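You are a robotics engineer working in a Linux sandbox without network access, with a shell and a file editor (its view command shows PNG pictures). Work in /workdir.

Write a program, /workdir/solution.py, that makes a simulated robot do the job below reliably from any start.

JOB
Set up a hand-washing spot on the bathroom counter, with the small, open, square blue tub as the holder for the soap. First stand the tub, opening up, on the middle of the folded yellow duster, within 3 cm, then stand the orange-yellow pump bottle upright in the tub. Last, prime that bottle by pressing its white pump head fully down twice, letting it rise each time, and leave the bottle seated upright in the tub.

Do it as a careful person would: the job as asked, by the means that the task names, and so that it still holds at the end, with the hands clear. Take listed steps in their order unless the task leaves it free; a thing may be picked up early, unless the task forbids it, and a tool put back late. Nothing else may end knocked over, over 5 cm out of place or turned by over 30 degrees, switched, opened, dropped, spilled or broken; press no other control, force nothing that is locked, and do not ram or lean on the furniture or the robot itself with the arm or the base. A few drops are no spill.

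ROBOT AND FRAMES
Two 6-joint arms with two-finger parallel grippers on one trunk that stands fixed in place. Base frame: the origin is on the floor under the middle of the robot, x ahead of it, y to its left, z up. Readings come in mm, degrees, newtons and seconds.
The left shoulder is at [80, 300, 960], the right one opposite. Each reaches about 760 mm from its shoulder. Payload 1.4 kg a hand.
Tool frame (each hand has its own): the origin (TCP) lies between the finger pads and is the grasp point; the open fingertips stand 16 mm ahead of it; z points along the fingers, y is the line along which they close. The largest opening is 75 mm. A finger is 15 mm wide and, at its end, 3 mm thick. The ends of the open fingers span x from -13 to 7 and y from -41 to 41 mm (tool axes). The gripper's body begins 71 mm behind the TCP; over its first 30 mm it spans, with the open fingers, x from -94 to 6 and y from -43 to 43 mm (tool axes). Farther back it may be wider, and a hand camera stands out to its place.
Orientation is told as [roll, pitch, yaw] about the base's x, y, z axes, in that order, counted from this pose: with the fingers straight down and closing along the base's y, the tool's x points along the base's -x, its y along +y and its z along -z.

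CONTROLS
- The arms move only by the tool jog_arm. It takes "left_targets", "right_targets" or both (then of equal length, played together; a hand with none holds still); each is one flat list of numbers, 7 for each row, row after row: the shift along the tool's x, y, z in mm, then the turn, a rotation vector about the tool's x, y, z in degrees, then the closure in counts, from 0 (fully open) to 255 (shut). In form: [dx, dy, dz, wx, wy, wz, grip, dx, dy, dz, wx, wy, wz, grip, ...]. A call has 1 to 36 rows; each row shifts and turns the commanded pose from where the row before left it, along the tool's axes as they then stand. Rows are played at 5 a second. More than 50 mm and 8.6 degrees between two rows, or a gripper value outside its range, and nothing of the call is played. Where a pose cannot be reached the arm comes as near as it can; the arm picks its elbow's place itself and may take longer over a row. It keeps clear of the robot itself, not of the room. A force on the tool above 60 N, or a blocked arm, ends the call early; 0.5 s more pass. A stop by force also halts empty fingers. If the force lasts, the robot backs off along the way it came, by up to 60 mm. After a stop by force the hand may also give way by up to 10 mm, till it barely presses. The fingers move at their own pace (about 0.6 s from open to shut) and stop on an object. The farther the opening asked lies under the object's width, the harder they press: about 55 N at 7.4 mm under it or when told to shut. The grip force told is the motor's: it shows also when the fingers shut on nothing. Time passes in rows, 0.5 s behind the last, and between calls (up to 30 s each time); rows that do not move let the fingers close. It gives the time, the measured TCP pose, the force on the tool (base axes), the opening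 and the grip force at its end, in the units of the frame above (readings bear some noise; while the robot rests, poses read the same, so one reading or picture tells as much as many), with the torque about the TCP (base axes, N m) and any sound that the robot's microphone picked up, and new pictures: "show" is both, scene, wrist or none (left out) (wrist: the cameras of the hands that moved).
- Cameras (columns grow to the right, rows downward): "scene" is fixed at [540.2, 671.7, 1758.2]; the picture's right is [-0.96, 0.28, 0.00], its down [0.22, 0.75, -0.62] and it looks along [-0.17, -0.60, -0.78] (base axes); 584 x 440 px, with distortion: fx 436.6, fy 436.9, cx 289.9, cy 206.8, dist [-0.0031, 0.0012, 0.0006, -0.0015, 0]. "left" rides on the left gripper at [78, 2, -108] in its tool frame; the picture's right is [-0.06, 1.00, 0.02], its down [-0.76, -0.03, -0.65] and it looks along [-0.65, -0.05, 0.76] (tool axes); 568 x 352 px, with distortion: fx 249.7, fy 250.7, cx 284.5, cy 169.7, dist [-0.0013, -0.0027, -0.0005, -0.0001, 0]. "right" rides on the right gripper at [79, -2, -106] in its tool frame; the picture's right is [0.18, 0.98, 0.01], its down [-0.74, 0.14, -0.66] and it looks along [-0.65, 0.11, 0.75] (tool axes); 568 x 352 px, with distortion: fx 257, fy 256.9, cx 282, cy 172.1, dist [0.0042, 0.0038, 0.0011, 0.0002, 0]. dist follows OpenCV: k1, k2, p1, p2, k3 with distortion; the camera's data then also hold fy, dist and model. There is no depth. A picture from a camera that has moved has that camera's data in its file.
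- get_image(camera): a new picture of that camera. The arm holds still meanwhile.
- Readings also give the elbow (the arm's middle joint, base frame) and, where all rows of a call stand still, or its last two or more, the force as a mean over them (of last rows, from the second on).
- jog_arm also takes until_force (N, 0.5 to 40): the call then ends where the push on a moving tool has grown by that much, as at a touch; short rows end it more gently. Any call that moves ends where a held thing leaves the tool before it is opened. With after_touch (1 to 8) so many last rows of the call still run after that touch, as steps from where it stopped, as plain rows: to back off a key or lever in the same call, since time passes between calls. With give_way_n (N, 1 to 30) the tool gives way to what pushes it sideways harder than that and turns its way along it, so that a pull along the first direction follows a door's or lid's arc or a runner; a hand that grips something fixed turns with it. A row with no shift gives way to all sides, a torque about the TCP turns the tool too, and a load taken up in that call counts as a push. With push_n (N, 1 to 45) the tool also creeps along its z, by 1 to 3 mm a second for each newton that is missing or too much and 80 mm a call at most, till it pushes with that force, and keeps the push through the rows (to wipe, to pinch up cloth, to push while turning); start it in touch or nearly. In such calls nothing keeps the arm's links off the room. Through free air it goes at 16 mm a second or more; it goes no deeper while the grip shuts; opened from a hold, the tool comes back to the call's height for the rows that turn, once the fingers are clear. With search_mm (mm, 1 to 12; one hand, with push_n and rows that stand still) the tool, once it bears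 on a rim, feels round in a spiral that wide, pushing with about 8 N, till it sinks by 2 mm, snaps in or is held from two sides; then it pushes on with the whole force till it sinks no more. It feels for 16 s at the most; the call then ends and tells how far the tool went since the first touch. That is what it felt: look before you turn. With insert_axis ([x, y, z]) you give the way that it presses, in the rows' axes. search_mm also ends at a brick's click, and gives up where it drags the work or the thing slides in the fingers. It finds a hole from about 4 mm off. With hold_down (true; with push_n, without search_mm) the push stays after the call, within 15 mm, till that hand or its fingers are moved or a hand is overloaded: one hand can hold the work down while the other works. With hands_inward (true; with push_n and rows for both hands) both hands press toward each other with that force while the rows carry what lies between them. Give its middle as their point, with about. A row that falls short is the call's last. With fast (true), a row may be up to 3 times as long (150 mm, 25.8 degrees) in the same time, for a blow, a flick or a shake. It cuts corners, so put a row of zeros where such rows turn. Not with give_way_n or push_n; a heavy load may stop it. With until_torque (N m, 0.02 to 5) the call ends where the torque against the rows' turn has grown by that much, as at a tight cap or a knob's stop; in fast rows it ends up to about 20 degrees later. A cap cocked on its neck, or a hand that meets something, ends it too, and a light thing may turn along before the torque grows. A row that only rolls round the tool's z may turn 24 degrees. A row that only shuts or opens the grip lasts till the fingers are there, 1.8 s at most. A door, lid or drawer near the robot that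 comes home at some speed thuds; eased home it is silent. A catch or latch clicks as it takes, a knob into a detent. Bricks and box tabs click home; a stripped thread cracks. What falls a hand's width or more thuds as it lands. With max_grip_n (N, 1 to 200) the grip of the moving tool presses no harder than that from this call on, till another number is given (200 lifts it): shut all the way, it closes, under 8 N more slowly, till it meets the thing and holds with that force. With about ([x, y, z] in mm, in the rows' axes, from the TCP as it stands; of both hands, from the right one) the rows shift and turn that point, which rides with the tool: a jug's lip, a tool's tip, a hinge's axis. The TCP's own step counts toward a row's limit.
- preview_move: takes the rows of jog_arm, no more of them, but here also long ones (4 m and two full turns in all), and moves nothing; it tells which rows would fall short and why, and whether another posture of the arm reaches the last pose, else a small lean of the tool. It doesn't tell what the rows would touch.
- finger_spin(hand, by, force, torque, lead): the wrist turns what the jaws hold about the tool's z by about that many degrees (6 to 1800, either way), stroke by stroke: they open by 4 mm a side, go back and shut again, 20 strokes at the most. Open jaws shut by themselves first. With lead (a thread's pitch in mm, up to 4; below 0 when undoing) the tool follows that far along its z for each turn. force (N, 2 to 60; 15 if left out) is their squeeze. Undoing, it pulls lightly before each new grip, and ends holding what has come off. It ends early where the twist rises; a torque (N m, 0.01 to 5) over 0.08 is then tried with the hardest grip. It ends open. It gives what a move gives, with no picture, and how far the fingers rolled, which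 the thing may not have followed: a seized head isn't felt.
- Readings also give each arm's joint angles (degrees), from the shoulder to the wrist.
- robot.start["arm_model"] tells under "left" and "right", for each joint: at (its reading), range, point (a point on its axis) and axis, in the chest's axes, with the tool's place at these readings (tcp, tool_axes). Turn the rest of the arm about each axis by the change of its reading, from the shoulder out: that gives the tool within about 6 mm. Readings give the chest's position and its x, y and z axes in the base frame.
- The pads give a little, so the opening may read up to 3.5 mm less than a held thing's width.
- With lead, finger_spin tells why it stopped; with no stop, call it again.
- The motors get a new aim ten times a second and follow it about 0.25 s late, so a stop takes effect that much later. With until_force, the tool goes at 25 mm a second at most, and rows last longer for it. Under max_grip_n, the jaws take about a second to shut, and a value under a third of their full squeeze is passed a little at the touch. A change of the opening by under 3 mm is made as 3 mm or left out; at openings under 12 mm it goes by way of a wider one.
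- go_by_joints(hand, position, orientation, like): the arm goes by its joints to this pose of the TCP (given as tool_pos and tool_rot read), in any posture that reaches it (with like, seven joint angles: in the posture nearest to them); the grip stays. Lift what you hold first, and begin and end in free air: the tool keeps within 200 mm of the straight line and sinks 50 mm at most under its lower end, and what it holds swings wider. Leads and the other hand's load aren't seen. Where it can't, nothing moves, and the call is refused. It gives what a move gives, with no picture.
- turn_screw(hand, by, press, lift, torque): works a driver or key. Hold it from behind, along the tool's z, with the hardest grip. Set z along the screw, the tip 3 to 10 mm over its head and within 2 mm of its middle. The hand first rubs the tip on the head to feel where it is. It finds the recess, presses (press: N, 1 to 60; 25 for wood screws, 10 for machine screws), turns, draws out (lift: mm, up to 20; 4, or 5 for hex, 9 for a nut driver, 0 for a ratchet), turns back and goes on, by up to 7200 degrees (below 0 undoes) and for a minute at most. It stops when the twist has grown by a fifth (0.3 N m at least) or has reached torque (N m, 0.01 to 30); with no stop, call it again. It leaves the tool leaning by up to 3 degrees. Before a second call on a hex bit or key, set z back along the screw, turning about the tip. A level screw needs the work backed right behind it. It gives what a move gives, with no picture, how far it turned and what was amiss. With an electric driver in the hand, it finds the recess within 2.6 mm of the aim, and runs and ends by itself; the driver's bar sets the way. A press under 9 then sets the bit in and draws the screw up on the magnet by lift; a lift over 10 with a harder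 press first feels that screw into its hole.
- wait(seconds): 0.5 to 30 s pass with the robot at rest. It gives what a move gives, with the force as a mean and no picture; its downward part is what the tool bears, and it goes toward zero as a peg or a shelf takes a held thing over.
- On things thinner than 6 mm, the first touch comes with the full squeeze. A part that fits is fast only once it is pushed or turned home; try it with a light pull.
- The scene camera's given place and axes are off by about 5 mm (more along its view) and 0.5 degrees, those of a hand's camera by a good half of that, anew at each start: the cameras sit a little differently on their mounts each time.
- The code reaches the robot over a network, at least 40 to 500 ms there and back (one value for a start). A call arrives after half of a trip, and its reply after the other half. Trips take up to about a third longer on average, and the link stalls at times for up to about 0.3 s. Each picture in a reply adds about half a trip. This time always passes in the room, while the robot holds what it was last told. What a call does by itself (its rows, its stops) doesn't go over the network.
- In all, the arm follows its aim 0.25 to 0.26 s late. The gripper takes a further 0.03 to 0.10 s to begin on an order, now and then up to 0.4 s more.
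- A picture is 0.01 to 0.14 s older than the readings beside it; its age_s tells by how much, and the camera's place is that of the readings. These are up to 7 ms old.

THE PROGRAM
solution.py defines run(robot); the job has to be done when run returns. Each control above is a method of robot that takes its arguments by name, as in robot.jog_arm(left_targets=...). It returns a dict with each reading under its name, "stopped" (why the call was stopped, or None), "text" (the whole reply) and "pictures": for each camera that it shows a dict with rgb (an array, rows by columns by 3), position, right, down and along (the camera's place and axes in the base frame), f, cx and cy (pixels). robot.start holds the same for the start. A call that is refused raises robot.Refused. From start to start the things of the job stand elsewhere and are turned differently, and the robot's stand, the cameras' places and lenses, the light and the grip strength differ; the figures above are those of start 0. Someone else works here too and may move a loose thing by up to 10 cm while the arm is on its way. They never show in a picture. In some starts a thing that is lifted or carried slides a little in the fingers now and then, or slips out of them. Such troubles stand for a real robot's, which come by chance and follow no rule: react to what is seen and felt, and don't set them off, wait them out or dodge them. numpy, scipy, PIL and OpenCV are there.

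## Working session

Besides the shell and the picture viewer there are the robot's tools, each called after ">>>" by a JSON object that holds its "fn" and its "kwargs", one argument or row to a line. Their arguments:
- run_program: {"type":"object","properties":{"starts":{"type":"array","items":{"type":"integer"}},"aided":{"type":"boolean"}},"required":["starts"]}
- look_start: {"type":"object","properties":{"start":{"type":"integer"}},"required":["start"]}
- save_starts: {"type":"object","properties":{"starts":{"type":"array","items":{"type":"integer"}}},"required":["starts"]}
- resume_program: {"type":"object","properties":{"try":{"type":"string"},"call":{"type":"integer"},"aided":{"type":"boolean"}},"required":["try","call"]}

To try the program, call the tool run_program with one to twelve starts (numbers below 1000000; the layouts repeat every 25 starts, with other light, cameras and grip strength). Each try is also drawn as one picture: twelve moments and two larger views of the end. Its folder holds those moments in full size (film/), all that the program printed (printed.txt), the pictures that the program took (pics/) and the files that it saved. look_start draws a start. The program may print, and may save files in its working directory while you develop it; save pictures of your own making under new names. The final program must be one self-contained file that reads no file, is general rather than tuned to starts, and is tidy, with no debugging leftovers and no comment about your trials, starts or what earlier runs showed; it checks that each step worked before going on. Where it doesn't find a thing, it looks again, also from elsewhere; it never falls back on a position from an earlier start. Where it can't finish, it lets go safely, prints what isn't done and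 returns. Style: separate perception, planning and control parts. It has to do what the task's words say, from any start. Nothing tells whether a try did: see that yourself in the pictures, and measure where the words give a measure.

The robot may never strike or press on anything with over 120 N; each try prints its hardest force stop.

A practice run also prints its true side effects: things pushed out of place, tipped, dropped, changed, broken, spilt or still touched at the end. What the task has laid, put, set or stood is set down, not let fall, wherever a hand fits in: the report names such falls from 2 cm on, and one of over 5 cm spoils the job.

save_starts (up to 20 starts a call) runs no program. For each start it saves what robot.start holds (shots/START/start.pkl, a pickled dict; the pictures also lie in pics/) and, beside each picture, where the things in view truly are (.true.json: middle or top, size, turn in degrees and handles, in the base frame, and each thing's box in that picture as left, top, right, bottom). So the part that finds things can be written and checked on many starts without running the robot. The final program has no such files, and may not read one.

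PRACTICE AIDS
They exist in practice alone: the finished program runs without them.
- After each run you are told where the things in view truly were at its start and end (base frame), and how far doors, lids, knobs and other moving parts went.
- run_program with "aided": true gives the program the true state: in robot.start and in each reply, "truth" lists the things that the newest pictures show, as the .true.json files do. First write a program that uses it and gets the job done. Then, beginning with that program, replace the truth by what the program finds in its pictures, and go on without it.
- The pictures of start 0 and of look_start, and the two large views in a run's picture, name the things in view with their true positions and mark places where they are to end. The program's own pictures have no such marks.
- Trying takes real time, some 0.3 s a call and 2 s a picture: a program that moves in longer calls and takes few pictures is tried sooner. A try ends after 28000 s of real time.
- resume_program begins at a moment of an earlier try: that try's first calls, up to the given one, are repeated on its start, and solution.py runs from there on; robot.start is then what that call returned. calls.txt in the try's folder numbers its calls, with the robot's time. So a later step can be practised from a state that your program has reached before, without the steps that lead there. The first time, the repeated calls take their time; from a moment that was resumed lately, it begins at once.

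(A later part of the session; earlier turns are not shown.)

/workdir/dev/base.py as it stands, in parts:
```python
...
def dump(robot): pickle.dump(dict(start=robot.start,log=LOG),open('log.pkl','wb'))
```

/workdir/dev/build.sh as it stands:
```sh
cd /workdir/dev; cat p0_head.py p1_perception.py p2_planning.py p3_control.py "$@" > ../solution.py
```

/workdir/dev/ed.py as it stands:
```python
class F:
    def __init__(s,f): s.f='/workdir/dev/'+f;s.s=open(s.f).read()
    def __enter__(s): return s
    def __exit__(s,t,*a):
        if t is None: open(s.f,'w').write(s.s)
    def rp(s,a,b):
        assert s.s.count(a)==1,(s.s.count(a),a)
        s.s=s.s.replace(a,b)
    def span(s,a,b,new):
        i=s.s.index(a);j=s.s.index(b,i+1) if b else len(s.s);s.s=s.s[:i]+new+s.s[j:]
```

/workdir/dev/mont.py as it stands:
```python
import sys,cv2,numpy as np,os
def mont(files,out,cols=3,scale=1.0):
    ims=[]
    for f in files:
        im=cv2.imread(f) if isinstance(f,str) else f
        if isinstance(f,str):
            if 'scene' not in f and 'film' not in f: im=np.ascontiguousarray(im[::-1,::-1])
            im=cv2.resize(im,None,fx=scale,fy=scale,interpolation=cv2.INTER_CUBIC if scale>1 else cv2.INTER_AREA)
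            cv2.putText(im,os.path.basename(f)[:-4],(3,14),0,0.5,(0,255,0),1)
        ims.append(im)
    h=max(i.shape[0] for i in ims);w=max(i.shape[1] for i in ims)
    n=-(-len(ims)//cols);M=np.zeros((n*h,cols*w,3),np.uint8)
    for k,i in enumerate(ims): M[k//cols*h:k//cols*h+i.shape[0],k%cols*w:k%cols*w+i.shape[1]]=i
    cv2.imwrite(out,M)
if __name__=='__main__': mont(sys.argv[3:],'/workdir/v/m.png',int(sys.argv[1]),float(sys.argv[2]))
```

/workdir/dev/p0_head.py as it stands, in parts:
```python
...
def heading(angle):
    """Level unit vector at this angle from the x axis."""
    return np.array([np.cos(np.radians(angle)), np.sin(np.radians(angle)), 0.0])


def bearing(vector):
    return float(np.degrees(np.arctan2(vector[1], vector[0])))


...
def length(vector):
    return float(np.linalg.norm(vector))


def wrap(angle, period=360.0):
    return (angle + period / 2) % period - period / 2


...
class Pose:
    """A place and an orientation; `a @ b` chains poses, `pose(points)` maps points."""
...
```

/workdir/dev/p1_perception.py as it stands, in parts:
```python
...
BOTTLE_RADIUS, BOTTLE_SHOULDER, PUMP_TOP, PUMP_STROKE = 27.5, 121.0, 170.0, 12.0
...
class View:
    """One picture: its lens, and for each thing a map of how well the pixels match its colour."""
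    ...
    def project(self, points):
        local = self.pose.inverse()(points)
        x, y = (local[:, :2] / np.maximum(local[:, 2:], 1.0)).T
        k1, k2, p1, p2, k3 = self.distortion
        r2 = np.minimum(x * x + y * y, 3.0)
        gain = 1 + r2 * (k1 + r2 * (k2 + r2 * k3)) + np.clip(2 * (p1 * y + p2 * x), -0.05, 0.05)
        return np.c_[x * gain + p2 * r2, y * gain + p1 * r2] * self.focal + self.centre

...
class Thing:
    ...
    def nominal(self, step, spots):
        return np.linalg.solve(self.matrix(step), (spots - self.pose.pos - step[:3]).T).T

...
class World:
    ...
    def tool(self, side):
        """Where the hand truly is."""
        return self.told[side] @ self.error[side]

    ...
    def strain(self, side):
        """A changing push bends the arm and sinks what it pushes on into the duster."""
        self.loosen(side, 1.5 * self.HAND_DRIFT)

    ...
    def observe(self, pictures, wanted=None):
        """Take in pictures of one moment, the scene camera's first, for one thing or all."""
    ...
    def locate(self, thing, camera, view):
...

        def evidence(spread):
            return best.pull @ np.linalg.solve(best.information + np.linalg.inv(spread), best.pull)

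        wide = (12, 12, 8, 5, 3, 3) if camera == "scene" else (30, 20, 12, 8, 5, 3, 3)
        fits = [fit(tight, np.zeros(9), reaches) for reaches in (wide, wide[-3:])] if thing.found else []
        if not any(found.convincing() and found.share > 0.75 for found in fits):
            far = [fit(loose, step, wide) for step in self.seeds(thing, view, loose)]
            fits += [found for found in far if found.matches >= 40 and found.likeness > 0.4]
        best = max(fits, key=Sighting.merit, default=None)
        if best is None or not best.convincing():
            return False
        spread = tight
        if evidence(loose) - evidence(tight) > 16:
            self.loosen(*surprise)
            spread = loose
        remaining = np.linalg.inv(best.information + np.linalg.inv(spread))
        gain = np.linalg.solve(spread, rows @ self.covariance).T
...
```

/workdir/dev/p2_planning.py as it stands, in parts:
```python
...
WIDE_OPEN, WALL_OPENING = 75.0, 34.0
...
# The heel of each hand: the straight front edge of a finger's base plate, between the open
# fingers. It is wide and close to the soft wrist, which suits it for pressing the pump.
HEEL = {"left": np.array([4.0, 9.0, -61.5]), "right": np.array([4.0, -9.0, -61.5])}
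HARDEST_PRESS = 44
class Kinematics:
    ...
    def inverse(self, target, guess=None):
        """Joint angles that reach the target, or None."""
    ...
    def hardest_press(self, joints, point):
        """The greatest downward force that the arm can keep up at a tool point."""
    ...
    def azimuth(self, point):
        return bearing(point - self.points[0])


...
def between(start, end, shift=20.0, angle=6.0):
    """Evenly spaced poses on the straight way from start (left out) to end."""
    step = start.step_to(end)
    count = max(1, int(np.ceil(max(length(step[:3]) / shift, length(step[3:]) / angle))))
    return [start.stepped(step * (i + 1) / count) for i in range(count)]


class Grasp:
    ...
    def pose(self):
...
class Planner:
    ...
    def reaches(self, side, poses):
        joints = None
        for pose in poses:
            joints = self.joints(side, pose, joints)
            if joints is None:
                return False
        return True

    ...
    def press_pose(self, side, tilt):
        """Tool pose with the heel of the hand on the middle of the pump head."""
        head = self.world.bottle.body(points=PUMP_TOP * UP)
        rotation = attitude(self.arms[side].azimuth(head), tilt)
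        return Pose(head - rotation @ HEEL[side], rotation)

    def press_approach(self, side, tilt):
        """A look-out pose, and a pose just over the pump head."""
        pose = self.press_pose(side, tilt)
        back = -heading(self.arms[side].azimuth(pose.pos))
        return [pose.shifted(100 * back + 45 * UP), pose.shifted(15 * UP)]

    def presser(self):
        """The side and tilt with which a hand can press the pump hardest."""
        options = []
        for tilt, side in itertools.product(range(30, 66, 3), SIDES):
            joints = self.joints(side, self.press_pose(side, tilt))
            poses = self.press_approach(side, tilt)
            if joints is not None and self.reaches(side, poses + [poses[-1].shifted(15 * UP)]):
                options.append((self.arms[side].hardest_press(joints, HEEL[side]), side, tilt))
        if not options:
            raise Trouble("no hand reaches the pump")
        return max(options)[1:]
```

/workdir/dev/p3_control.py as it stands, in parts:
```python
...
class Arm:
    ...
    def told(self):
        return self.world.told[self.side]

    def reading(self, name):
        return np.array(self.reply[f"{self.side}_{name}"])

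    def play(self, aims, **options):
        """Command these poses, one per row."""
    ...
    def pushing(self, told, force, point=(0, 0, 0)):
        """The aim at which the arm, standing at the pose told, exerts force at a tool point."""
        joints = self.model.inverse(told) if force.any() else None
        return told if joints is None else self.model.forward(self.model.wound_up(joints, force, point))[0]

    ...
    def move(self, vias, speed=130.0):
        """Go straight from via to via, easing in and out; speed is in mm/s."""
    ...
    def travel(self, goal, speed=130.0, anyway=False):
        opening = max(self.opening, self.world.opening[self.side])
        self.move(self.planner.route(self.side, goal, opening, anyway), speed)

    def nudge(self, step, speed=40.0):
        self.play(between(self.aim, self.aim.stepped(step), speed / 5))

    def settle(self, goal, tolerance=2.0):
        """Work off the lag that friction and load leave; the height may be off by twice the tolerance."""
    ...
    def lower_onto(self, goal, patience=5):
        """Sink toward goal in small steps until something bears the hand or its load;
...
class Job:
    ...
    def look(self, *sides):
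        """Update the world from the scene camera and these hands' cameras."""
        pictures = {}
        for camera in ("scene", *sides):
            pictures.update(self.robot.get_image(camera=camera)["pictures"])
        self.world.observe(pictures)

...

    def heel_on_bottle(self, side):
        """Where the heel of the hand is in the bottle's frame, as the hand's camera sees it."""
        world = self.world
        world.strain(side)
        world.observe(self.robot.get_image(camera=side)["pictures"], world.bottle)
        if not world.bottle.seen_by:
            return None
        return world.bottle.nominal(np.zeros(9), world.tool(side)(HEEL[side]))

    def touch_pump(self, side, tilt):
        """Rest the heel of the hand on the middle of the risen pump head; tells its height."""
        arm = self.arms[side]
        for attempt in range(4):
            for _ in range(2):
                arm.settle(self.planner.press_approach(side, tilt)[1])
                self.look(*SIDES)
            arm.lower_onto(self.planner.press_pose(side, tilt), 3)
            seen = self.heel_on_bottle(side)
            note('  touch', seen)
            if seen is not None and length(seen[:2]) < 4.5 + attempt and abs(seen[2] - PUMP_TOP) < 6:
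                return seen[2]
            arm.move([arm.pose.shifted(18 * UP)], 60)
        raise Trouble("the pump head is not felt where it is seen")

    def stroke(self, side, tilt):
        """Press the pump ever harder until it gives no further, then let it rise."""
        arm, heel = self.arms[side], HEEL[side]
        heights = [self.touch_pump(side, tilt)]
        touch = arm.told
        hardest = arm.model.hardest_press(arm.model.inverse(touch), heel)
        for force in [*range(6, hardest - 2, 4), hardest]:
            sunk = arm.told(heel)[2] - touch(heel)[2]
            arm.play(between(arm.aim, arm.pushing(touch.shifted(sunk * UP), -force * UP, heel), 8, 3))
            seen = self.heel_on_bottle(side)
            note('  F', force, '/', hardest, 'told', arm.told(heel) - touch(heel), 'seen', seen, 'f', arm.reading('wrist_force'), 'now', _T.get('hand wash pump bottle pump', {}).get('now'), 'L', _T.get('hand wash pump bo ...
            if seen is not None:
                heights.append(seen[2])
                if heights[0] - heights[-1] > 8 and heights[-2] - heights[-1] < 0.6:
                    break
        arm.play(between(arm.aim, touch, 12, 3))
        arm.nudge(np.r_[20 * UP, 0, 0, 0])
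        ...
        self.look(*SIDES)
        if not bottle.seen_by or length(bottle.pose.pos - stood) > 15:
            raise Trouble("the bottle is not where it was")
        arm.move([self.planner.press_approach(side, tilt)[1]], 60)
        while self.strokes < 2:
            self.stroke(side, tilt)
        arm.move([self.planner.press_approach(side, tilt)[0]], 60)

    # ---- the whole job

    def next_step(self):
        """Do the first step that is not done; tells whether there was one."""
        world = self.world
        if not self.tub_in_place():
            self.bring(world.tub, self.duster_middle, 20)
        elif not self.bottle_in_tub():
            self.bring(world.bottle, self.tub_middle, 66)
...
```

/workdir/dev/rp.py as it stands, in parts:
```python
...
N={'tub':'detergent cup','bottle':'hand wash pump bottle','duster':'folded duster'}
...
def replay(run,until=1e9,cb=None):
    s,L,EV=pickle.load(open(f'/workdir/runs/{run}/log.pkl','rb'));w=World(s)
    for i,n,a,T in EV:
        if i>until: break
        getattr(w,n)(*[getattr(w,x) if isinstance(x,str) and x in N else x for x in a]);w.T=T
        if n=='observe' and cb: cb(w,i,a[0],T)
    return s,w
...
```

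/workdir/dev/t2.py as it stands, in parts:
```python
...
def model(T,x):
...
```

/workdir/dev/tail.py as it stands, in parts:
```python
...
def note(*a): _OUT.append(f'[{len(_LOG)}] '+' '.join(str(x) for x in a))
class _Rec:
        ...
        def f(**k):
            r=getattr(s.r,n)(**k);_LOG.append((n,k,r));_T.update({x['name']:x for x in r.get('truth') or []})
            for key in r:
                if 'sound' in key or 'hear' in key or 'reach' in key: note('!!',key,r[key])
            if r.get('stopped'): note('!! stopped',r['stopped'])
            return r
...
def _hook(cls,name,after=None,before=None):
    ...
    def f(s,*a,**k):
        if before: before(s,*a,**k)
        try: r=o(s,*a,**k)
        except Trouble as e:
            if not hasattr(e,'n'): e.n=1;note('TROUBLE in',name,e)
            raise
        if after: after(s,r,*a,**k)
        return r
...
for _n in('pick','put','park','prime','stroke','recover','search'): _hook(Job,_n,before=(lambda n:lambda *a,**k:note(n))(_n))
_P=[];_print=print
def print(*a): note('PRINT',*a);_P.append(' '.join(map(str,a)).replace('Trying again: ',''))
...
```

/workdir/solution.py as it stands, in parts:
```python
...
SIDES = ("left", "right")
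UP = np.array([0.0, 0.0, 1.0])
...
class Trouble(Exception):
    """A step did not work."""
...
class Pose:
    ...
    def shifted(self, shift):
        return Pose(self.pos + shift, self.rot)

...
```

View /workdir/v/m.png

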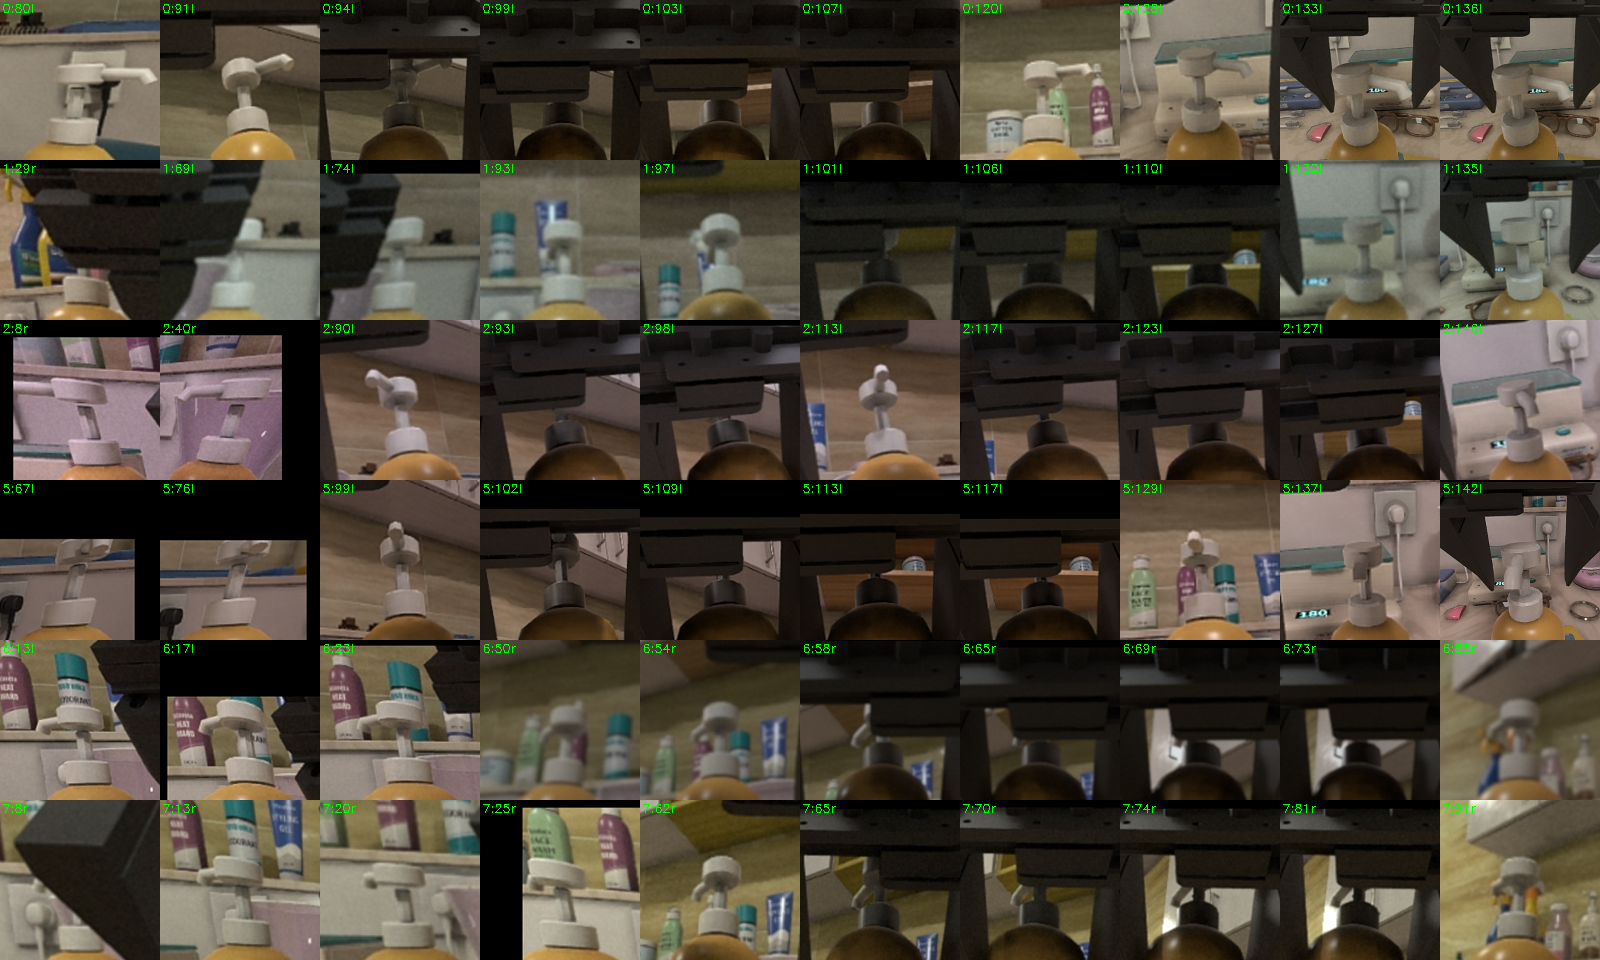

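```bash
cd /workdir/dev && cat > t12.py <<'EOF'
from rp import *
for run in sys.argv[1:]:
    o=[]
    def cb(w,i,p,T):
        b=w.bottle
        if N['bottle'] in T:
            yaw=bearing(b.pose.rot[:,0])+bearing(b.stretch[1:])/2
            o.append(f"{i}{'H' if b.holder else ''}:{wrap(yaw-T[N['bottle']]['yaw'],180):.0f}({length(b.stretch[1:]):.0f})")
    replay(run,cb=cb);print(run,' '.join(o))
EOF
python t12.py 011_start0 011_start1 011_start2 011_start5 011_start6 011_start7
```

```text
011_start0 5:1(7) 8:2(8) 13:5(8) 16:6(8) 21:6(9) 25:7(9) 37:7(9) 41:7(9) 44:7(9) 49:7(9) 52:8(9) 57:8(8) 61:7(8) 65:7(8) 80:8(8) 84:8(8) 87:8(8) 91:8(8) 94:8(8) 99H:8(8) 103H:8(8) 107H:8(8) 120:9(8) 124:8(8) 128:8(8) 133:9(8) 136:9(8) 140:9(8)
011_start1 5:-4(11) 8:1(12) 13:3(13) 17:3(13) 25:3(13) 29:2(13) 33:1(13) 44:1(13) 48:1(13) 51:1(13) 57:1(13) 61:1(13) 65:1(13) 69:1(13) 74:1(13) 86:1(13) 90:1(13) 93:1(12) 97:1(12) 101:0(12) 106H:0(12) 110H:1(12) 122:1(12) 126:2(12) 130:2(12) 135:2(12) 138:2(12) 144:2(12)
011_start2 5:5(5) 8:2(7) 13:5(7) 17:5(7) 21:6(7) 25:5(7) 29:5(7) 40:6(7) 44:6(7) 47:5(7) 51:4(7) 55:4(7) 59:3(7) 63:4(7) 67:3(7) 79:3(8) 83:3(8) 86:3(8) 90:3(8) 93:3(8) 98H:4(8) 106:-32(8) 109:-32(8) 113:-32(8) 117:-32(7) 123H:-31(7) 127H:-36(7) 138:-36(7) 142:-36(7) 146:-36(7) 151:-35(7) 154:-34(7) 160:-33(6)
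011_start5 5:-12(9) 8:-12(10) 13:-8(10) 16:-8(10) 21:-9(10) 25:-8(10) 29:-9(11) 41:-9(10) 45:-9(10) 48:-9(10) 53:-9(10) 57:-10(10) 63:-10(10) 67:-10(10) 71:-10(10) 76:-10(10) 88:-10(10) 92:-10(10) 95:-10(10) 99:-10(10) 102:-10(10) 109H:-9(10) 113H:-8(10) 117H:-7(10) 129:-7(10) 133:-7(10) 137:-7(10) 142:-6(10) 147:-6(10) 154:-6(10)
011_start6 5:68(10) 8:63(10) 13:64(9) 17:69(6) 23:72(5) 27:71(5) 32:71(5) 43:65(4) 47:66(5) 50:63(4) 54:57(4) 58:52(3) 65H:51(3) 69H:47(3) 73H:47(3) 85:38(3) 89:35(3) 93:24(3) 98:-11(10) 103:-1(11) 109:-2(12)
011_start7 5:1(10) 8:-0(9) 13:-0(9) 17:-2(9) 20:-2(9) 25:-2(9) 28:-2(9) 33:-1(10) 37:-1(10) 42:-1(9) 51:-1(10) 55:-1(10) 58:-2(10) 62:-2(10) 65:-3(10) 70H:-4(10) 74H:-2(10) 81H:-3(10) 91:-3(10) 95:-3(10) 99:-2(10) 104:62(10) 111:64(10) 119:64(10)
```

```bash
cd /workdir/dev && cat > t13.py <<'EOF'
from rp import *
import copy
# collect (view, bottle, true nozzle bearing)
D=[]
for run in sys.argv[1:]:
    def cb(w,i,p,T):
        for cam in p:
            if cam in w.bottle.seen_by and not w.bottle.holder and N['bottle'] in T and T[N['bottle']].get('tilt',0)<4:
                v=w.views[cam];b=w.bottle
                D.append((run,i,cam,p[cam],(v.pose.pos,v.pose.rot),(b.pose.pos,b.pose.rot,b.stretch),T[N['bottle']]['yaw']-90))
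    replay(run,cb=cb)
pickle.dump(D,open('noz.pkl','wb'));print(len(D))
EOF
python t13.py 010_start1 010_start2 010_start3 010_start5 011_start0 011_start1 011_start2 011_start5 011_start6 011_start7
cat > t14.py <<'EOF'
from rp import *
D=pickle.load(open('noz.pkl','rb'));ims=[]
want=[('011_start0',80,'left'),('011_start0',91,'left'),('011_start0',120,'left'),('011_start0',128,'left'),('011_start0',133,'left'),('011_start2',40,'right'),('011_start2',90,'left'),('011_start6',23,'left'),('011_start6',13,'left'),('011_start5',142,'left')]
for run,i,cam,p,vp,bp,yaw in D:
    if (run,i,cam) in want:
        v=View(p);v.pose=Pose(*vp);B=Pose(*bp[:2]);sc=1+bp[2][0]/100
        top=B([[0,0,160]]);d=v.pose.inverse()(top)[0,2];px=v.project(top)[0];k=160/(55*v.focal[0]/d)
        M=np.array([[-k,0,160+k*px[0]],[0,-k,160+k*px[1]]])
        im=cv2.warpAffine(v.rgb[...,::-1].astype('uint8'),M,(320,320),flags=cv2.INTER_CUBIC)
        for r in (0,10,20,30,40):
            for z in (150,160,170):
                q=M@np.r_[v.project((B([0,0,z*sc])+r*heading(yaw))[None])[0],1];cv2.circle(im,tuple(np.int32(q)),2,(0,0,255),-1)
        ims.append(im)
mont(ims,'/workdir/v/m.png',5)
EOF
python t14.py
```

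```text
472
```

View /workdir/v/m.png

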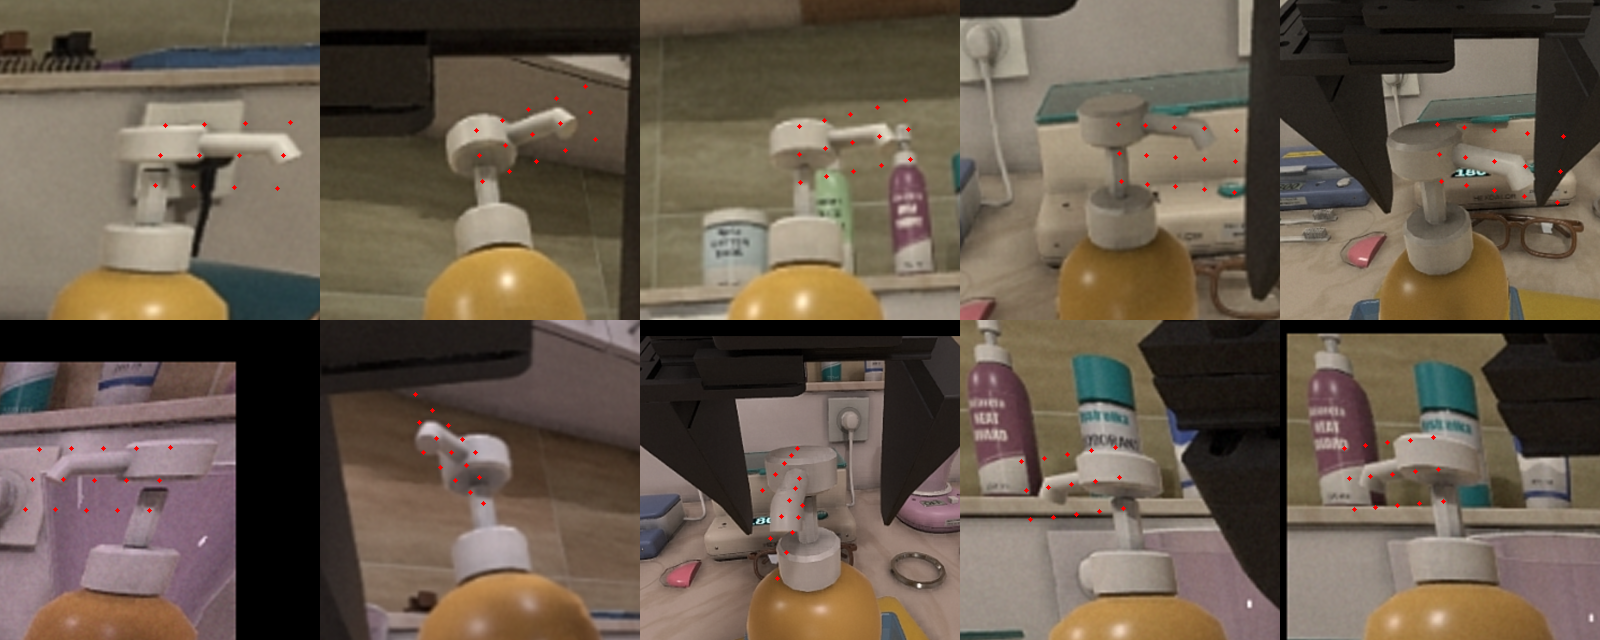

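```bash
cd /workdir/dev && cat > e3.py <<'EOF'
from ed import F
with F('p1_perception.py') as f:
    f.rp("""            fits += [found for found in far if found.matches >= 40 and found.likeness > 0.4]
""","""            fits += [found for found in far if found.likeness > 0.4
                     and (found.matches >= 40 or (thing.found and length(found.step[:3]) < 25))]
""")
with F('p2_planning.py') as f:
    f.rp('''# fingers. It is wide and close to the soft wrist, which suits it for pressing the pump.
HEEL = {"left": np.array([4.0, 9.0, -61.5]), "right": np.array([4.0, -9.0, -61.5])}''',
'''# fingers. It is close to the soft wrist, which suits it for pressing the pump, and the pump's
# nozzle has room beside it whichever way it points.
HEEL = {"left": np.array([4.0, 3.0, -61.5]), "right": np.array([4.0, -3.0, -61.5])}''')
    f.span('    def press_approach(self',None,'''    def press_approach(self, side, tilt):
        """A look-out pose, a pose that scoops the fingertips over the nozzle, and one over the head."""
        pose, scoop = self.press_pose(side, tilt), self.press_pose(side, 72)
        back = -heading(self.arms[side].azimuth(pose.pos))
        return [pose.shifted(105 * back + 45 * UP), scoop.shifted(55 * back + 48 * UP), pose.shifted(28 * UP)]

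    def presser(self):
        """The side and tilt with which a hand can press the pump hardest."""
        options = []
        for tilt, side in itertools.product(range(30, 66, 3), SIDES):
            joints = self.joints(side, self.press_pose(side, tilt))
            if joints is not None and self.reaches(side, self.press_approach(side, tilt)):
                options.append((self.arms[side].hardest_press(joints, HEEL[side]), side, tilt))
        if not options:
            raise Trouble("no hand reaches the pump")
        return max(options)[1:]


''')
with F('p3_control.py') as f:
    f.span('    def heel_on_bottle(self','    # ---- the whole job','''    def heel_on_bottle(self, side):
        """Where the heel of the hand is in the bottle's frame, as the hand's camera sees it."""
        world = self.world
        for _ in range(3):
            world.strain(side)
            world.observe(self.robot.get_image(camera=side)["pictures"], world.bottle)
            if world.bottle.seen_by:
                return world.bottle.nominal(np.zeros(9), world.tool(side)(HEEL[side]))
        raise Trouble("the bottle is not under the hand")

    def touch_pump(self, side, tilt):
        """Rest the heel of the hand on the middle of the risen pump head; tells its height."""
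        arm = self.arms[side]
        for attempt in range(4):
            for _ in range(4):
                seen = self.heel_on_bottle(side)
                if length(seen[:2]) > 25:
                    raise Trouble("the bottle is not where it was")
                if length(seen[:2]) < 2.5 and seen[2] < PUMP_TOP + 20:
                    break
                above = 14 if length(seen[:2]) < 5 else 22
                arm.settle(self.planner.press_pose(side, tilt).shifted(above * UP))
            arm.lower_onto(self.planner.press_pose(side, tilt), 3)
            seen = self.heel_on_bottle(side)
            if length(seen[:2]) < 4 + attempt and abs(seen[2] - PUMP_TOP) < 5:
                return seen[2]
            arm.move([arm.pose.shifted(20 * UP)], 60)
        raise Trouble("the pump head is not felt where it is seen")

    def stroke(self, side, tilt):
        """Press the pump ever harder until it gives no further, then let it rise."""
        arm, heel = self.arms[side], HEEL[side]
        heights = [self.touch_pump(side, tilt)]
        touch = arm.told
        hardest = arm.model.hardest_press(arm.model.inverse(touch), heel)
        try:
            for force in [*range(8, hardest - 2, 4), hardest]:
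                sunk = arm.told(heel)[2] - touch(heel)[2]
                arm.play(between(arm.aim, arm.pushing(touch.shifted(sunk * UP), -force * UP, heel), 8, 3))
                seen = self.heel_on_bottle(side)
                if length(seen[:2]) > 11:
                    raise Trouble("the hand slides off the pump head")
                heights.append(seen[2])
                if heights[0] - heights[-1] > 0.75 * PUMP_STROKE and heights[-2] - heights[-1] < 0.5:
                    break
        finally:
            full = heights[0] - min(heights) > 0.75 * PUMP_STROKE
            self.strokes += full
            arm.play(between(arm.aim, touch, 12, 3))
            arm.nudge(np.r_[20 * UP, 0, 0, 0])
        if not full:
            raise Trouble("the pump does not go fully down")

    def prime(self):
        side, tilt = self.planner.presser()
        arm, bottle = self.arms[side], self.world.bottle
        stood = bottle.pose.pos
        arm.opening = WIDE_OPEN
        arm.travel(self.planner.press_approach(side, tilt)[0])
        self.look(*SIDES)
        if not bottle.seen_by or length(bottle.pose.pos - stood) > 15:
            raise Trouble("the bottle is not where it was")
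        self.heel_on_bottle(side)
        try:
            arm.move(self.planner.press_approach(side, tilt), 80)
            while self.strokes < 2:
                self.stroke(side, tilt)
            self.heel_on_bottle(side)
        finally:
            arm.move(self.planner.press_approach(side, tilt)[::-1], 80)

''')
with F('tail.py') as f:
    f.rp("_P=[];_print=print","""_hook(Job,'heel_on_bottle',lambda j,r,side:note('  heel',r,'f',j.arms[side].reading('wrist_force'),'told',j.arms[side].told(HEEL[side]),'now',_T.get('hand wash pump bottle pump',{}).get('now'),'L',_T.get('hand wash pump bottle',{}).get('tilt'),_T.get('hand wash pump bottle pump',{}).get('handles')))
_hook(Job,'touch_pump',lambda j,r,*a:note('  touched'))
_P=[];_print=print""")
EOF
python e3.py && sh build.sh tail.py && tail -c 300 p2_planning.py && python -c "import ast;ast.parse(open('/workdir/solution.py').read())"
```

```text
            if joints is not None and self.reaches(side, self.press_approach(side, tilt)):
                options.append((self.arms[side].hardest_press(joints, HEEL[side]), side, tilt))
        if not options:
            raise Trouble("no hand reaches the pump")
        return max(options)[1:]
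```

>>> {"fn": "run_program", "kwargs": {
  "starts": [7,0,4,8],
  "aided": true
}}

```text
start 7: the program ran to its end; ended at 190 s after 189 calls; force stops 0; side effects: none; picture: runs/012_start7/film.png
truly, at the start (base frame, mm): detergent cup middle [460.0, -195.0, 906.0], turned 72.0 degrees; folded duster middle [475.0, 95.0, 888.0]; hand wash pump bottle middle [539.0, -107.0, 946.0], turned 146.0 degrees; washer cup top [460.0, -195.0, 882.0], turned 72.0 degrees; hand wash pump bottle pump middle [542.0, -103.0, 1042.0], slid to -0.0 (shut 0.0, open 12.0); spectacles middle [630.0, 187.0, 899.0], turned -63.0 degrees; tablet middle [619.0, -84.0, 884.0], turned -128.0 degrees; dental retainer middle [693.0, 314.0, 883.0], turned -4.0 degrees; pill dish middle [634.0, -79.0, 884.0], turned -20.0 degrees; tablet middle [643.0, -90.0, 884.0], turned 88.0 degrees; rinsing cup middle [690.0, -188.0, 916.0], turned -33.0 degrees; tablet middle [638.0, -67.0, 884.0], turned -20.0 degrees; toothbrush middle [682.0, 480.0, 884.0], turned -96.0 degrees
truly, at the end (base frame, mm): detergent cup middle [478.0, 100.0, 918.0], turned 136.0 degrees; folded duster middle [475.0, 95.0, 886.0]; hand wash pump bottle middle [476.0, 114.0, 962.0], turned -173.0 degrees; washer cup top [478.0, 100.0, 895.0], turned 136.0 degrees; hand wash pump bottle pump middle [474.0, 120.0, 1058.0], slid to -0.0 (shut 0.0, open 12.0)
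truly, parts that move: hand wash pump bottle pump slides from 0 (shut) to 12 (open) mm: -0 at the start, -0 to 12 on the way, -0 at the end; facial steamer switch slides from 0 (shut) to 12 (open) mm: 0 at the start, 0 to 0 on the way, 0 at the end; ultrasonic cleaner start button slides from 0 (shut) to 3 (open) mm: -0 at the start, -0 to -0 on the way, -0 at the end; ultrasonic cleaner lid turns from 0 (shut) to 98 (open) degrees: -0 at the start, -0 to -0 on the way, -0 at the end
the pump does not go fully down x1 / Done. x1

start 0: the program ran to its end; ended at 199 s after 209 calls; force stops 0; side effects: none; picture: runs/012_start0/film.png
truly, at the start (base frame, mm): detergent cup middle [473.0, -276.0, 906.0], turned 122.0 degrees; folded duster middle [488.0, 288.0, 888.0]; hand wash pump bottle middle [537.0, 19.0, 946.0], turned -59.0 degrees; hand wash pump bottle pump middle [532.0, 16.0, 1042.0], slid to -0.0 (shut 0.0, open 12.0); spectacles middle [657.0, 226.0, 899.0], turned -107.0 degrees; dental retainer middle [666.0, 403.0, 883.0], turned -12.0 degrees; counter top right drawer middle [579.0, -560.0, 709.0], slid to 0.0 (shut 0.0, open 391.0); tablet middle [631.0, -24.0, 884.0], turned 93.0 degrees; pill dish middle [622.0, -13.0, 884.0], turned -15.0 degrees; rinsing cup middle [706.0, -135.0, 916.0], turned -50.0 degrees; silver bangle middle [690.0, 89.0, 882.0], turned -4.0 degrees; tablet middle [625.0, -1.0, 884.0], turned -15.0 degrees; ultrasonic cleaner start button middle [739.0, 186.0, 925.0], slid to -0.0 (shut 0.0, open 3.0)
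truly, at the end (base frame, mm): detergent cup middle [490.0, 295.0, 918.0], turned 180.0 degrees; folded duster middle [487.0, 288.0, 886.0]; hand wash pump bottle middle [496.0, 287.0, 962.0], turned -30.0 degrees; washer cup top [490.0, 295.0, 894.0], turned 180.0 degrees; hand wash pump bottle pump middle [493.0, 282.0, 1058.0], slid to -0.0 (shut 0.0, open 12.0); dental retainer middle [666.0, 403.0, 883.0], turned -12.0 degrees; spectacles middle [657.0, 226.0, 899.0], turned -107.0 degrees
truly, parts that move: hand wash pump bottle pump slides from 0 (shut) to 12 (open) mm: -0 at the start, -0 to 12 on the way, -0 at the end; counter top right drawer slides from 0 (shut) to 391 (open) mm: 0 at the start, 0 to 0 on the way, 0 at the end; ultrasonic cleaner start button slides from 0 (shut) to 3 (open) mm: -0 at the start, -0 to -0 on the way, -0 at the end; hair dryer switch slides from 0 (shut) to 18 (open) mm: 0 at the start, 0 to 0 on the way, 0 at the end; straightener jaw turns from 0 (shut) to 10 (open) degrees: -0 at the start, -0 to -0 on the way, -0 at the end; facial steamer switch slides from 0 (shut) to 12 (open) mm: 0 at the start, 0 to 0 on the way, 0 at the end; ultrasonic cleaner lid turns from 0 (shut) to 98 (open) degrees: -0 at the start, -0 to -0 on the way, -0 at the end; ultraviolet steriliser start button slides from 0 (shut) to 3 (open) mm: -0 at the start, -0 to -0 on the way, -0 at the end
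the tub is not where it was x1 / the bottle is not under the hand x2 / Done. x1

start 4: the program ran to its end; ended at 153 s after 140 calls; force stops 0; side effects: none; picture: runs/012_start4/film.png
truly, at the start (base frame, mm): detergent cup middle [506.0, -136.0, 908.0], turned -7.0 degrees; folded duster middle [495.0, 153.0, 891.0]; hand wash pump bottle middle [490.0, -37.0, 949.0], turned 57.0 degrees; washer cup top [506.0, -136.0, 885.0], turned -7.0 degrees; hand wash pump bottle pump middle [494.0, -40.0, 1045.0], slid to -0.0 (shut 0.0, open 12.0); spectacles middle [670.0, 245.0, 902.0], turned -92.0 degrees; rinsing cup middle [664.0, -173.0, 919.0], turned -2.0 degrees; dental retainer middle [686.0, 390.0, 886.0], turned -2.0 degrees; tablet middle [640.0, -71.0, 887.0], turned -69.0 degrees; tablet middle [635.0, -46.0, 887.0], turned 39.0 degrees; pill dish middle [643.0, -56.0, 886.0], turned 39.0 degrees; counter top right drawer middle [592.0, -553.0, 712.0], slid to 0.0 (shut 0.0, open 391.0); silver bangle middle [679.0, 99.0, 885.0], turned -2.0 degrees; tablet middle [657.0, -54.0, 887.0], turned 147.0 degrees; ultrasonic cleaner start button middle [725.0, 197.0, 928.0], slid to -0.0 (shut 0.0, open 3.0); counter left door middle [439.0, 233.0, 469.0], turned to 0.0 degrees (shut 0.0, open 105.0)
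truly, at the end (base frame, mm): detergent cup middle [496.0, 154.0, 921.0], turned 35.0 degrees; folded duster middle [495.0, 153.0, 889.0]; hand wash pump bottle middle [502.0, 155.0, 965.0], turned 77.0 degrees; washer cup top [496.0, 154.0, 897.0], turned 35.0 degrees; hand wash pump bottle pump middle [507.0, 154.0, 1061.0], slid to -0.0 (shut 0.0, open 12.0)
truly, parts that move: hand wash pump bottle pump slides from 0 (shut) to 12 (open) mm: -0 at the start, -0 to 12 on the way, -0 at the end; counter top right drawer slides from 0 (shut) to 391 (open) mm: 0 at the start, 0 to 0 on the way, 0 at the end; ultrasonic cleaner start button slides from 0 (shut) to 3 (open) mm: -0 at the start, -0 to -0 on the way, -0 at the end; counter left door turns from 0 (shut) to 105 (open) degrees: 0 at the start, 0 to 0 on the way, 0 at the end; facial steamer switch slides from 0 (shut) to 12 (open) mm: 0 at the start, 0 to 0 on the way, 0 at the end; ultrasonic cleaner lid turns from 0 (shut) to 98 (open) degrees: -0 at the start, -0 to -0 on the way, -0 at the end
Done. x1

start 8: the program ran to its end; ended at 120 s after 133 calls; force stops 0; side effects: none; picture: runs/012_start8/film.png
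truly, at the start (base frame, mm): detergent cup middle [489.0, -173.0, 912.0], turned -117.0 degrees; folded duster middle [450.0, 245.0, 895.0]; hand wash pump bottle middle [527.0, 37.0, 953.0], turned -131.0 degrees; washer cup top [489.0, -173.0, 889.0], turned -117.0 degrees; hand wash pump bottle pump middle [523.0, 41.0, 1049.0], slid to -0.0 (shut 0.0, open 12.0); spectacles middle [630.0, 285.0, 906.0], turned -89.0 degrees; silver bangle middle [619.0, 149.0, 889.0], turned 0.0 degrees; rinsing cup middle [586.0, -90.0, 923.0], turned 24.0 degrees; tablet middle [595.0, 18.0, 891.0], turned -133.0 degrees; dental retainer middle [638.0, 430.0, 890.0], turned 1.0 degrees; tablet middle [616.0, 34.0, 891.0], turned -25.0 degrees; pill dish middle [610.0, 22.0, 890.0], turned -25.0 degrees; ultrasonic cleaner start button middle [688.0, 241.0, 932.0], slid to -0.0 (shut 0.0, open 3.0); tablet middle [618.0, 9.0, 891.0], turned 83.0 degrees; counter top right drawer middle [596.0, -516.0, 716.0], slid to 0.0 (shut 0.0, open 391.0); counter left door middle [400.0, 261.0, 473.0], turned to 0.0 degrees (shut 0.0, open 105.0)
truly, at the end (base frame, mm): detergent cup middle [450.0, 242.0, 925.0], turned -98.0 degrees; folded duster middle [450.0, 245.0, 893.0]; hand wash pump bottle middle [463.0, 232.0, 969.0], turned -121.0 degrees; washer cup top [450.0, 242.0, 901.0], turned -98.0 degrees; hand wash pump bottle pump middle [459.0, 234.0, 1065.0], slid to -0.0 (shut 0.0, open 12.0); spectacles middle [630.0, 285.0, 906.0], turned -89.0 degrees; dental retainer middle [638.0, 430.0, 890.0], turned 1.0 degrees; toothbrush middle [620.0, 594.0, 891.0], turned -91.0 degrees
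truly, parts that move: hand wash pump bottle pump slides from 0 (shut) to 12 (open) mm: -0 at the start, -0 to 12 on the way, -0 at the end; ultrasonic cleaner start button slides from 0 (shut) to 3 (open) mm: -0 at the start, -0 to -0 on the way, -0 at the end; counter top right drawer slides from 0 (shut) to 391 (open) mm: 0 at the start, 0 to 0 on the way, 0 at the end; counter left door turns from 0 (shut) to 105 (open) degrees: 0 at the start, 0 to 0 on the way, 0 at the end; facial steamer switch slides from 0 (shut) to 12 (open) mm: 0 at the start, 0 to 0 on the way, 0 at the end; ultrasonic cleaner lid turns from 0 (shut) to 98 (open) degrees: -0 at the start, -0 to -0 on the way, -0 at the end; ultraviolet steriliser start button slides from 0 (shut) to 3 (open) mm: -0 at the start, -0 to -0 on the way, -0 at the end
Done. x1
```

```bash
cd /workdir/runs && for r in 012_start7 012_start0; do echo == $r; sed -n '/presser/,$p' $r/notes.txt | grep -E "heel|touched|TROUBLE|presser|stroke|lower" | sed 's/told \[[^]]*\]//; s/  */ /g; s/\.0,/,/g'; done
```

```text
== 012_start7
[84] presser ('left', 30)
[89] heel [-58.4 79.5 209.7] f [-6.3 2.5 -5.2] now -0.0 L 1 [[473, 109, 1067.0]]
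[90] stroke
[91] heel [ -0.3 3.5 200.5] f [-1.1 -1.2 0.2] now -0.0 L 1 [[473, 109, 1067.0]]
[94] heel [ 1.4 0.9 183.5] f [ 3.7 -0.9 1.3] now -0.0 L 1 [[473, 109, 1067.0]]
[99] lower_onto l [ 503.3 91.9 1007.6] lag [ 2. -0.6 1. ] f [10.8 -4.8 6.6] w 74.9 -2.9 t 103.3
[100] heel [ 0.1 0. 169. ] f [10.8 -4.8 6.6] now 1.2 L 1 [[473, 110, 1064.0]]
[100] touched
[102] heel [ -0.1 1.5 162.3] f [-0.1 -0.2 5.3] now 7.3 L 2 [[471, 111, 1057.0]]
[104] heel [ 0.6 1.5 157.6] f [ 4.3 -1.1 11.6] now 12.0 L 1 [[472, 112, 1051.0]]
[106] heel [ 0.5 1.3 157.7] f [-1.8 1.1 15.4] now 12.0 L 2 [[473, 113, 1050.0]]
[108] stroke
[109] heel [ -2.2 3.2 191.9] f [-5.1 3.6 -3.5] now -0.0 L 1 [[474, 111, 1065.0]]
[111] heel [ -1.8 -1.2 184.6] f [ 6.7 -3. 4.5] now -0.0 L 1 [[474, 111, 1065.0]]
[120] lower_onto l [ 506.4 91.9 1001.8] lag [ 8.1 -2.9 18.1] f [ 6.9 -3.1 9.5] w 74.9 -8.7 t 120.5
[121] heel [ 0.7 -2. 162. ] f [ 6.9 -3.1 9.5] now 8.1 L 1 [[474, 113, 1056.0]]
[123] heel [ -0. -0. 182.] f [-4.3 1.8 -1.9] now -0.0 L 1 [[475, 111, 1065.0]]
[129] lower_onto l [ 505. 92.2 1006.2] lag [ 4.1 -1.7 8.4] f [ 5. -3.1 5.3] w 74.9 -4.3 t 127.9
[130] heel [ 1.4 -0.9 165.6] f [ 5. -3.1 5.3] now 4.6 L 1 [[474, 111, 1059.0]]
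[130] touched
[132] heel [ 1.2 -0.5 160.8] f [ 2.3 -1.6 7.6] now 9.2 L 1 [[473, 113, 1054.0]]
[134] heel [ 1.3 -1.2 157.5] f [-5.6 3.3 7.2] now 12.0 L 2 [[474, 113, 1051.0]]
[136] heel [ 2.1 -0.7 158.2] f [ 0.4 0.2 16.5] now 12.0 L 2 [[475, 114, 1050.0]]
[138] heel [ 2.5 -0.9 157.5] f [ 1. 0. 19.4] now 12.0 L 2 [[475, 114, 1050.0]]
[140] heel [ 1.9 -1.9 158. ] f [-2.4 0.7 21. ] now 12.0 L 2 [[475, 114, 1049.0]]
[142] heel [ 2.9 -1.7 157.9] f [ 1.4 0.1 27. ] now 12.0 L 2 [[476, 114, 1049.0]]
[144] heel [ 2.3 -1.8 157.4] f [-4.7 1.2 29.3] now 12.0 L 2 [[476, 114, 1049.0]]
[146] heel [ 1.8 -2.2 157.7] f [-3.5 2.3 33.1] now 12.0 L 2 [[477, 114, 1049.0]]
[148] heel [ 2.5 -1.6 157.7] f [ 0.8 -1.1 42.3] now 12.0 L 2 [[478, 114, 1049.0]]
[150] TROUBLE in stroke the pump does not go fully down
[155] presser ('left', 30)
[160] heel [-56.5 63.2 196.5] f [-3.6 2.6 -3.9] now -0.0 L 1 [[475, 115, 1065.0]]
[161] stroke
[162] heel [ -2.4 6. 203.3] f [ 0.9 -0.6 0.3] now -0.0 L 1 [[475, 115, 1065.0]]
[166] heel [ 0.3 1.5 193. ] f [10.6 -4.5 4.8] now -0.0 L 1 [[475, 115, 1065.0]]
[168] heel [ 0.2 1.8 186.8] f [ 7.2 -2.6 3.2] now -0.0 L 1 [[475, 115, 1065.0]]
[174] lower_onto l [ 507.2 96.6 1005.9] lag [ 2.3 -0.5 0.8] f [ 6.6 -1.5 4.3] w 74.9 -4.2 t 173.1
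[175] heel [ -0.5 1.3 167. ] f [ 6.6 -1.5 4.3] now 0.8 L 1 [[476, 115, 1063.0]]
[175] touched
[177] heel [ -1.4 3. 160.5] f [0.4 0.3 5.9] now 6.8 L 1 [[473, 116, 1057.0]]
[179] heel [ -1.1 2.4 155.8] f [ 1.7 -1. 11.6] now 12.0 L 1 [[474, 117, 1051.0]]
[181] heel [ -0.6 2.7 156.2] f [ 0.3 -0.1 16.1] now 12.0 L 2 [[474, 117, 1050.0]]
[184] heel [ -0.5 2.9 188. ] f [-9.6 5.1 -6.2] now -0.0 L 1 [[475, 115, 1064.0]]
== 012_start0
[129] presser ('left', 30)
[134] heel [-86.4 57. 209. ] f [-4.2 0.1 -3. ] now -0.0 L 1 [[497, 283, 1068.0]]
[135] stroke
[138] heel [ -5.3 0.8 202.8] f [-9.3 -0.1 -4.8] now -0.0 L 1 [[497, 283, 1068.0]]
[141] heel [ 0.7 -1.9 192. ] f [ 6.4 -0.9 4.1] now -0.0 L 1 [[497, 283, 1068.0]]
[144] heel [ 0.4 0.1 181.7] f [ 0.5 -0.4 -0.1] now -0.0 L 1 [[497, 283, 1068.0]]
[149] lower_onto l [ 524.4 285.9 1015.2] lag [ 2.8 0.9 -0.7] f [11. -1.6 5.4] w 74.9 -0.2 t 143.4
[150] heel [ 2.6 -0.8 169.7] f [11. -1.6 5.4] now -0.0 L 2 [[498, 282, 1066.0]]
[150] touched
[152] heel [ 3.2 -0.7 166.5] f [-5.3 0.1 2.4] now 2.5 L 1 [[494, 283, 1062.0]]
[154] heel [ 4.8 -2.1 161.4] f [ 4.2 -0.3 13.6] now 7.2 L 1 [[495, 284, 1056.0]]
[156] heel [ 6.1 -2.1 158.7] f [ 2.3 -0.4 17.7] now 10.6 L 1 [[495, 285, 1052.0]]
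[158] heel [ 6.8 -2.6 156.8] f [ 0.8 -0.5 19.3] now 12.0 L 1 [[495, 285, 1050.0]]
[160] heel [ 7.6 -2.8 156.9] f [ 1.3 0.2 24.2] now 12.0 L 1 [[495, 285, 1050.0]]
[162] stroke
[165] TROUBLE in heel_on_bottle the bottle is not under the hand
[170] presser ('left', 30)
[175] heel [-83.5 60.4 210.1] f [-7. 1.1 -5.1] now -0.0 L 0 [[496, 286, 1064.0]]
[176] stroke
[177] heel [ -7.2 1.7 186.4] f [-1.5 -0.3 -0.5] now -0.0 L 0 [[496, 286, 1064.0]]
[179] heel [ 0.5 -1.2 192.3] f [-9.1 0.7 -5.3] now -0.0 L 0 [[496, 286, 1064.0]]
[182] heel [ 1.3 -1.2 180.9] f [ 9.8 -1.1 4.2] now -0.0 L 0 [[496, 286, 1064.0]]
[187] lower_onto l [ 525.4 290.3 1014.3] lag [ 3.4 -0.5 0.9] f [ 6.5 -1.3 4.4] w 74.9 0.1 t 178.7
[188] heel [ 2. -1.2 169.2] f [ 6.5 -1.3 4.4] now -0.0 L 1 [[498, 286, 1064.0]]
[188] touched
[190] heel [ 1.7 -2. 166.7] f [ 2.5 -1.1 7.6] now 2.8 L 0 [[495, 286, 1061.0]]
[192] heel [ 2.6 -2.6 162.7] f [ 4.8 -0.8 13. ] now 7.5 L 0 [[495, 287, 1055.0]]
[194] heel [ 2.7 -3.4 158.2] f [-4.7 0.1 12.7] now 10.1 L 0 [[494, 287, 1052.0]]
[196] heel [ 3.1 -2.8 157. ] f [ 1.2 -0.7 20.5] now 12.0 L 0 [[494, 287, 1050.0]]
[198] heel [ 2.6 -2.8 157. ] f [ 1. -0.1 23.9] now 12.0 L 0 [[494, 287, 1050.0]]
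[203] TROUBLE in heel_on_bottle the bottle is not under the hand
```

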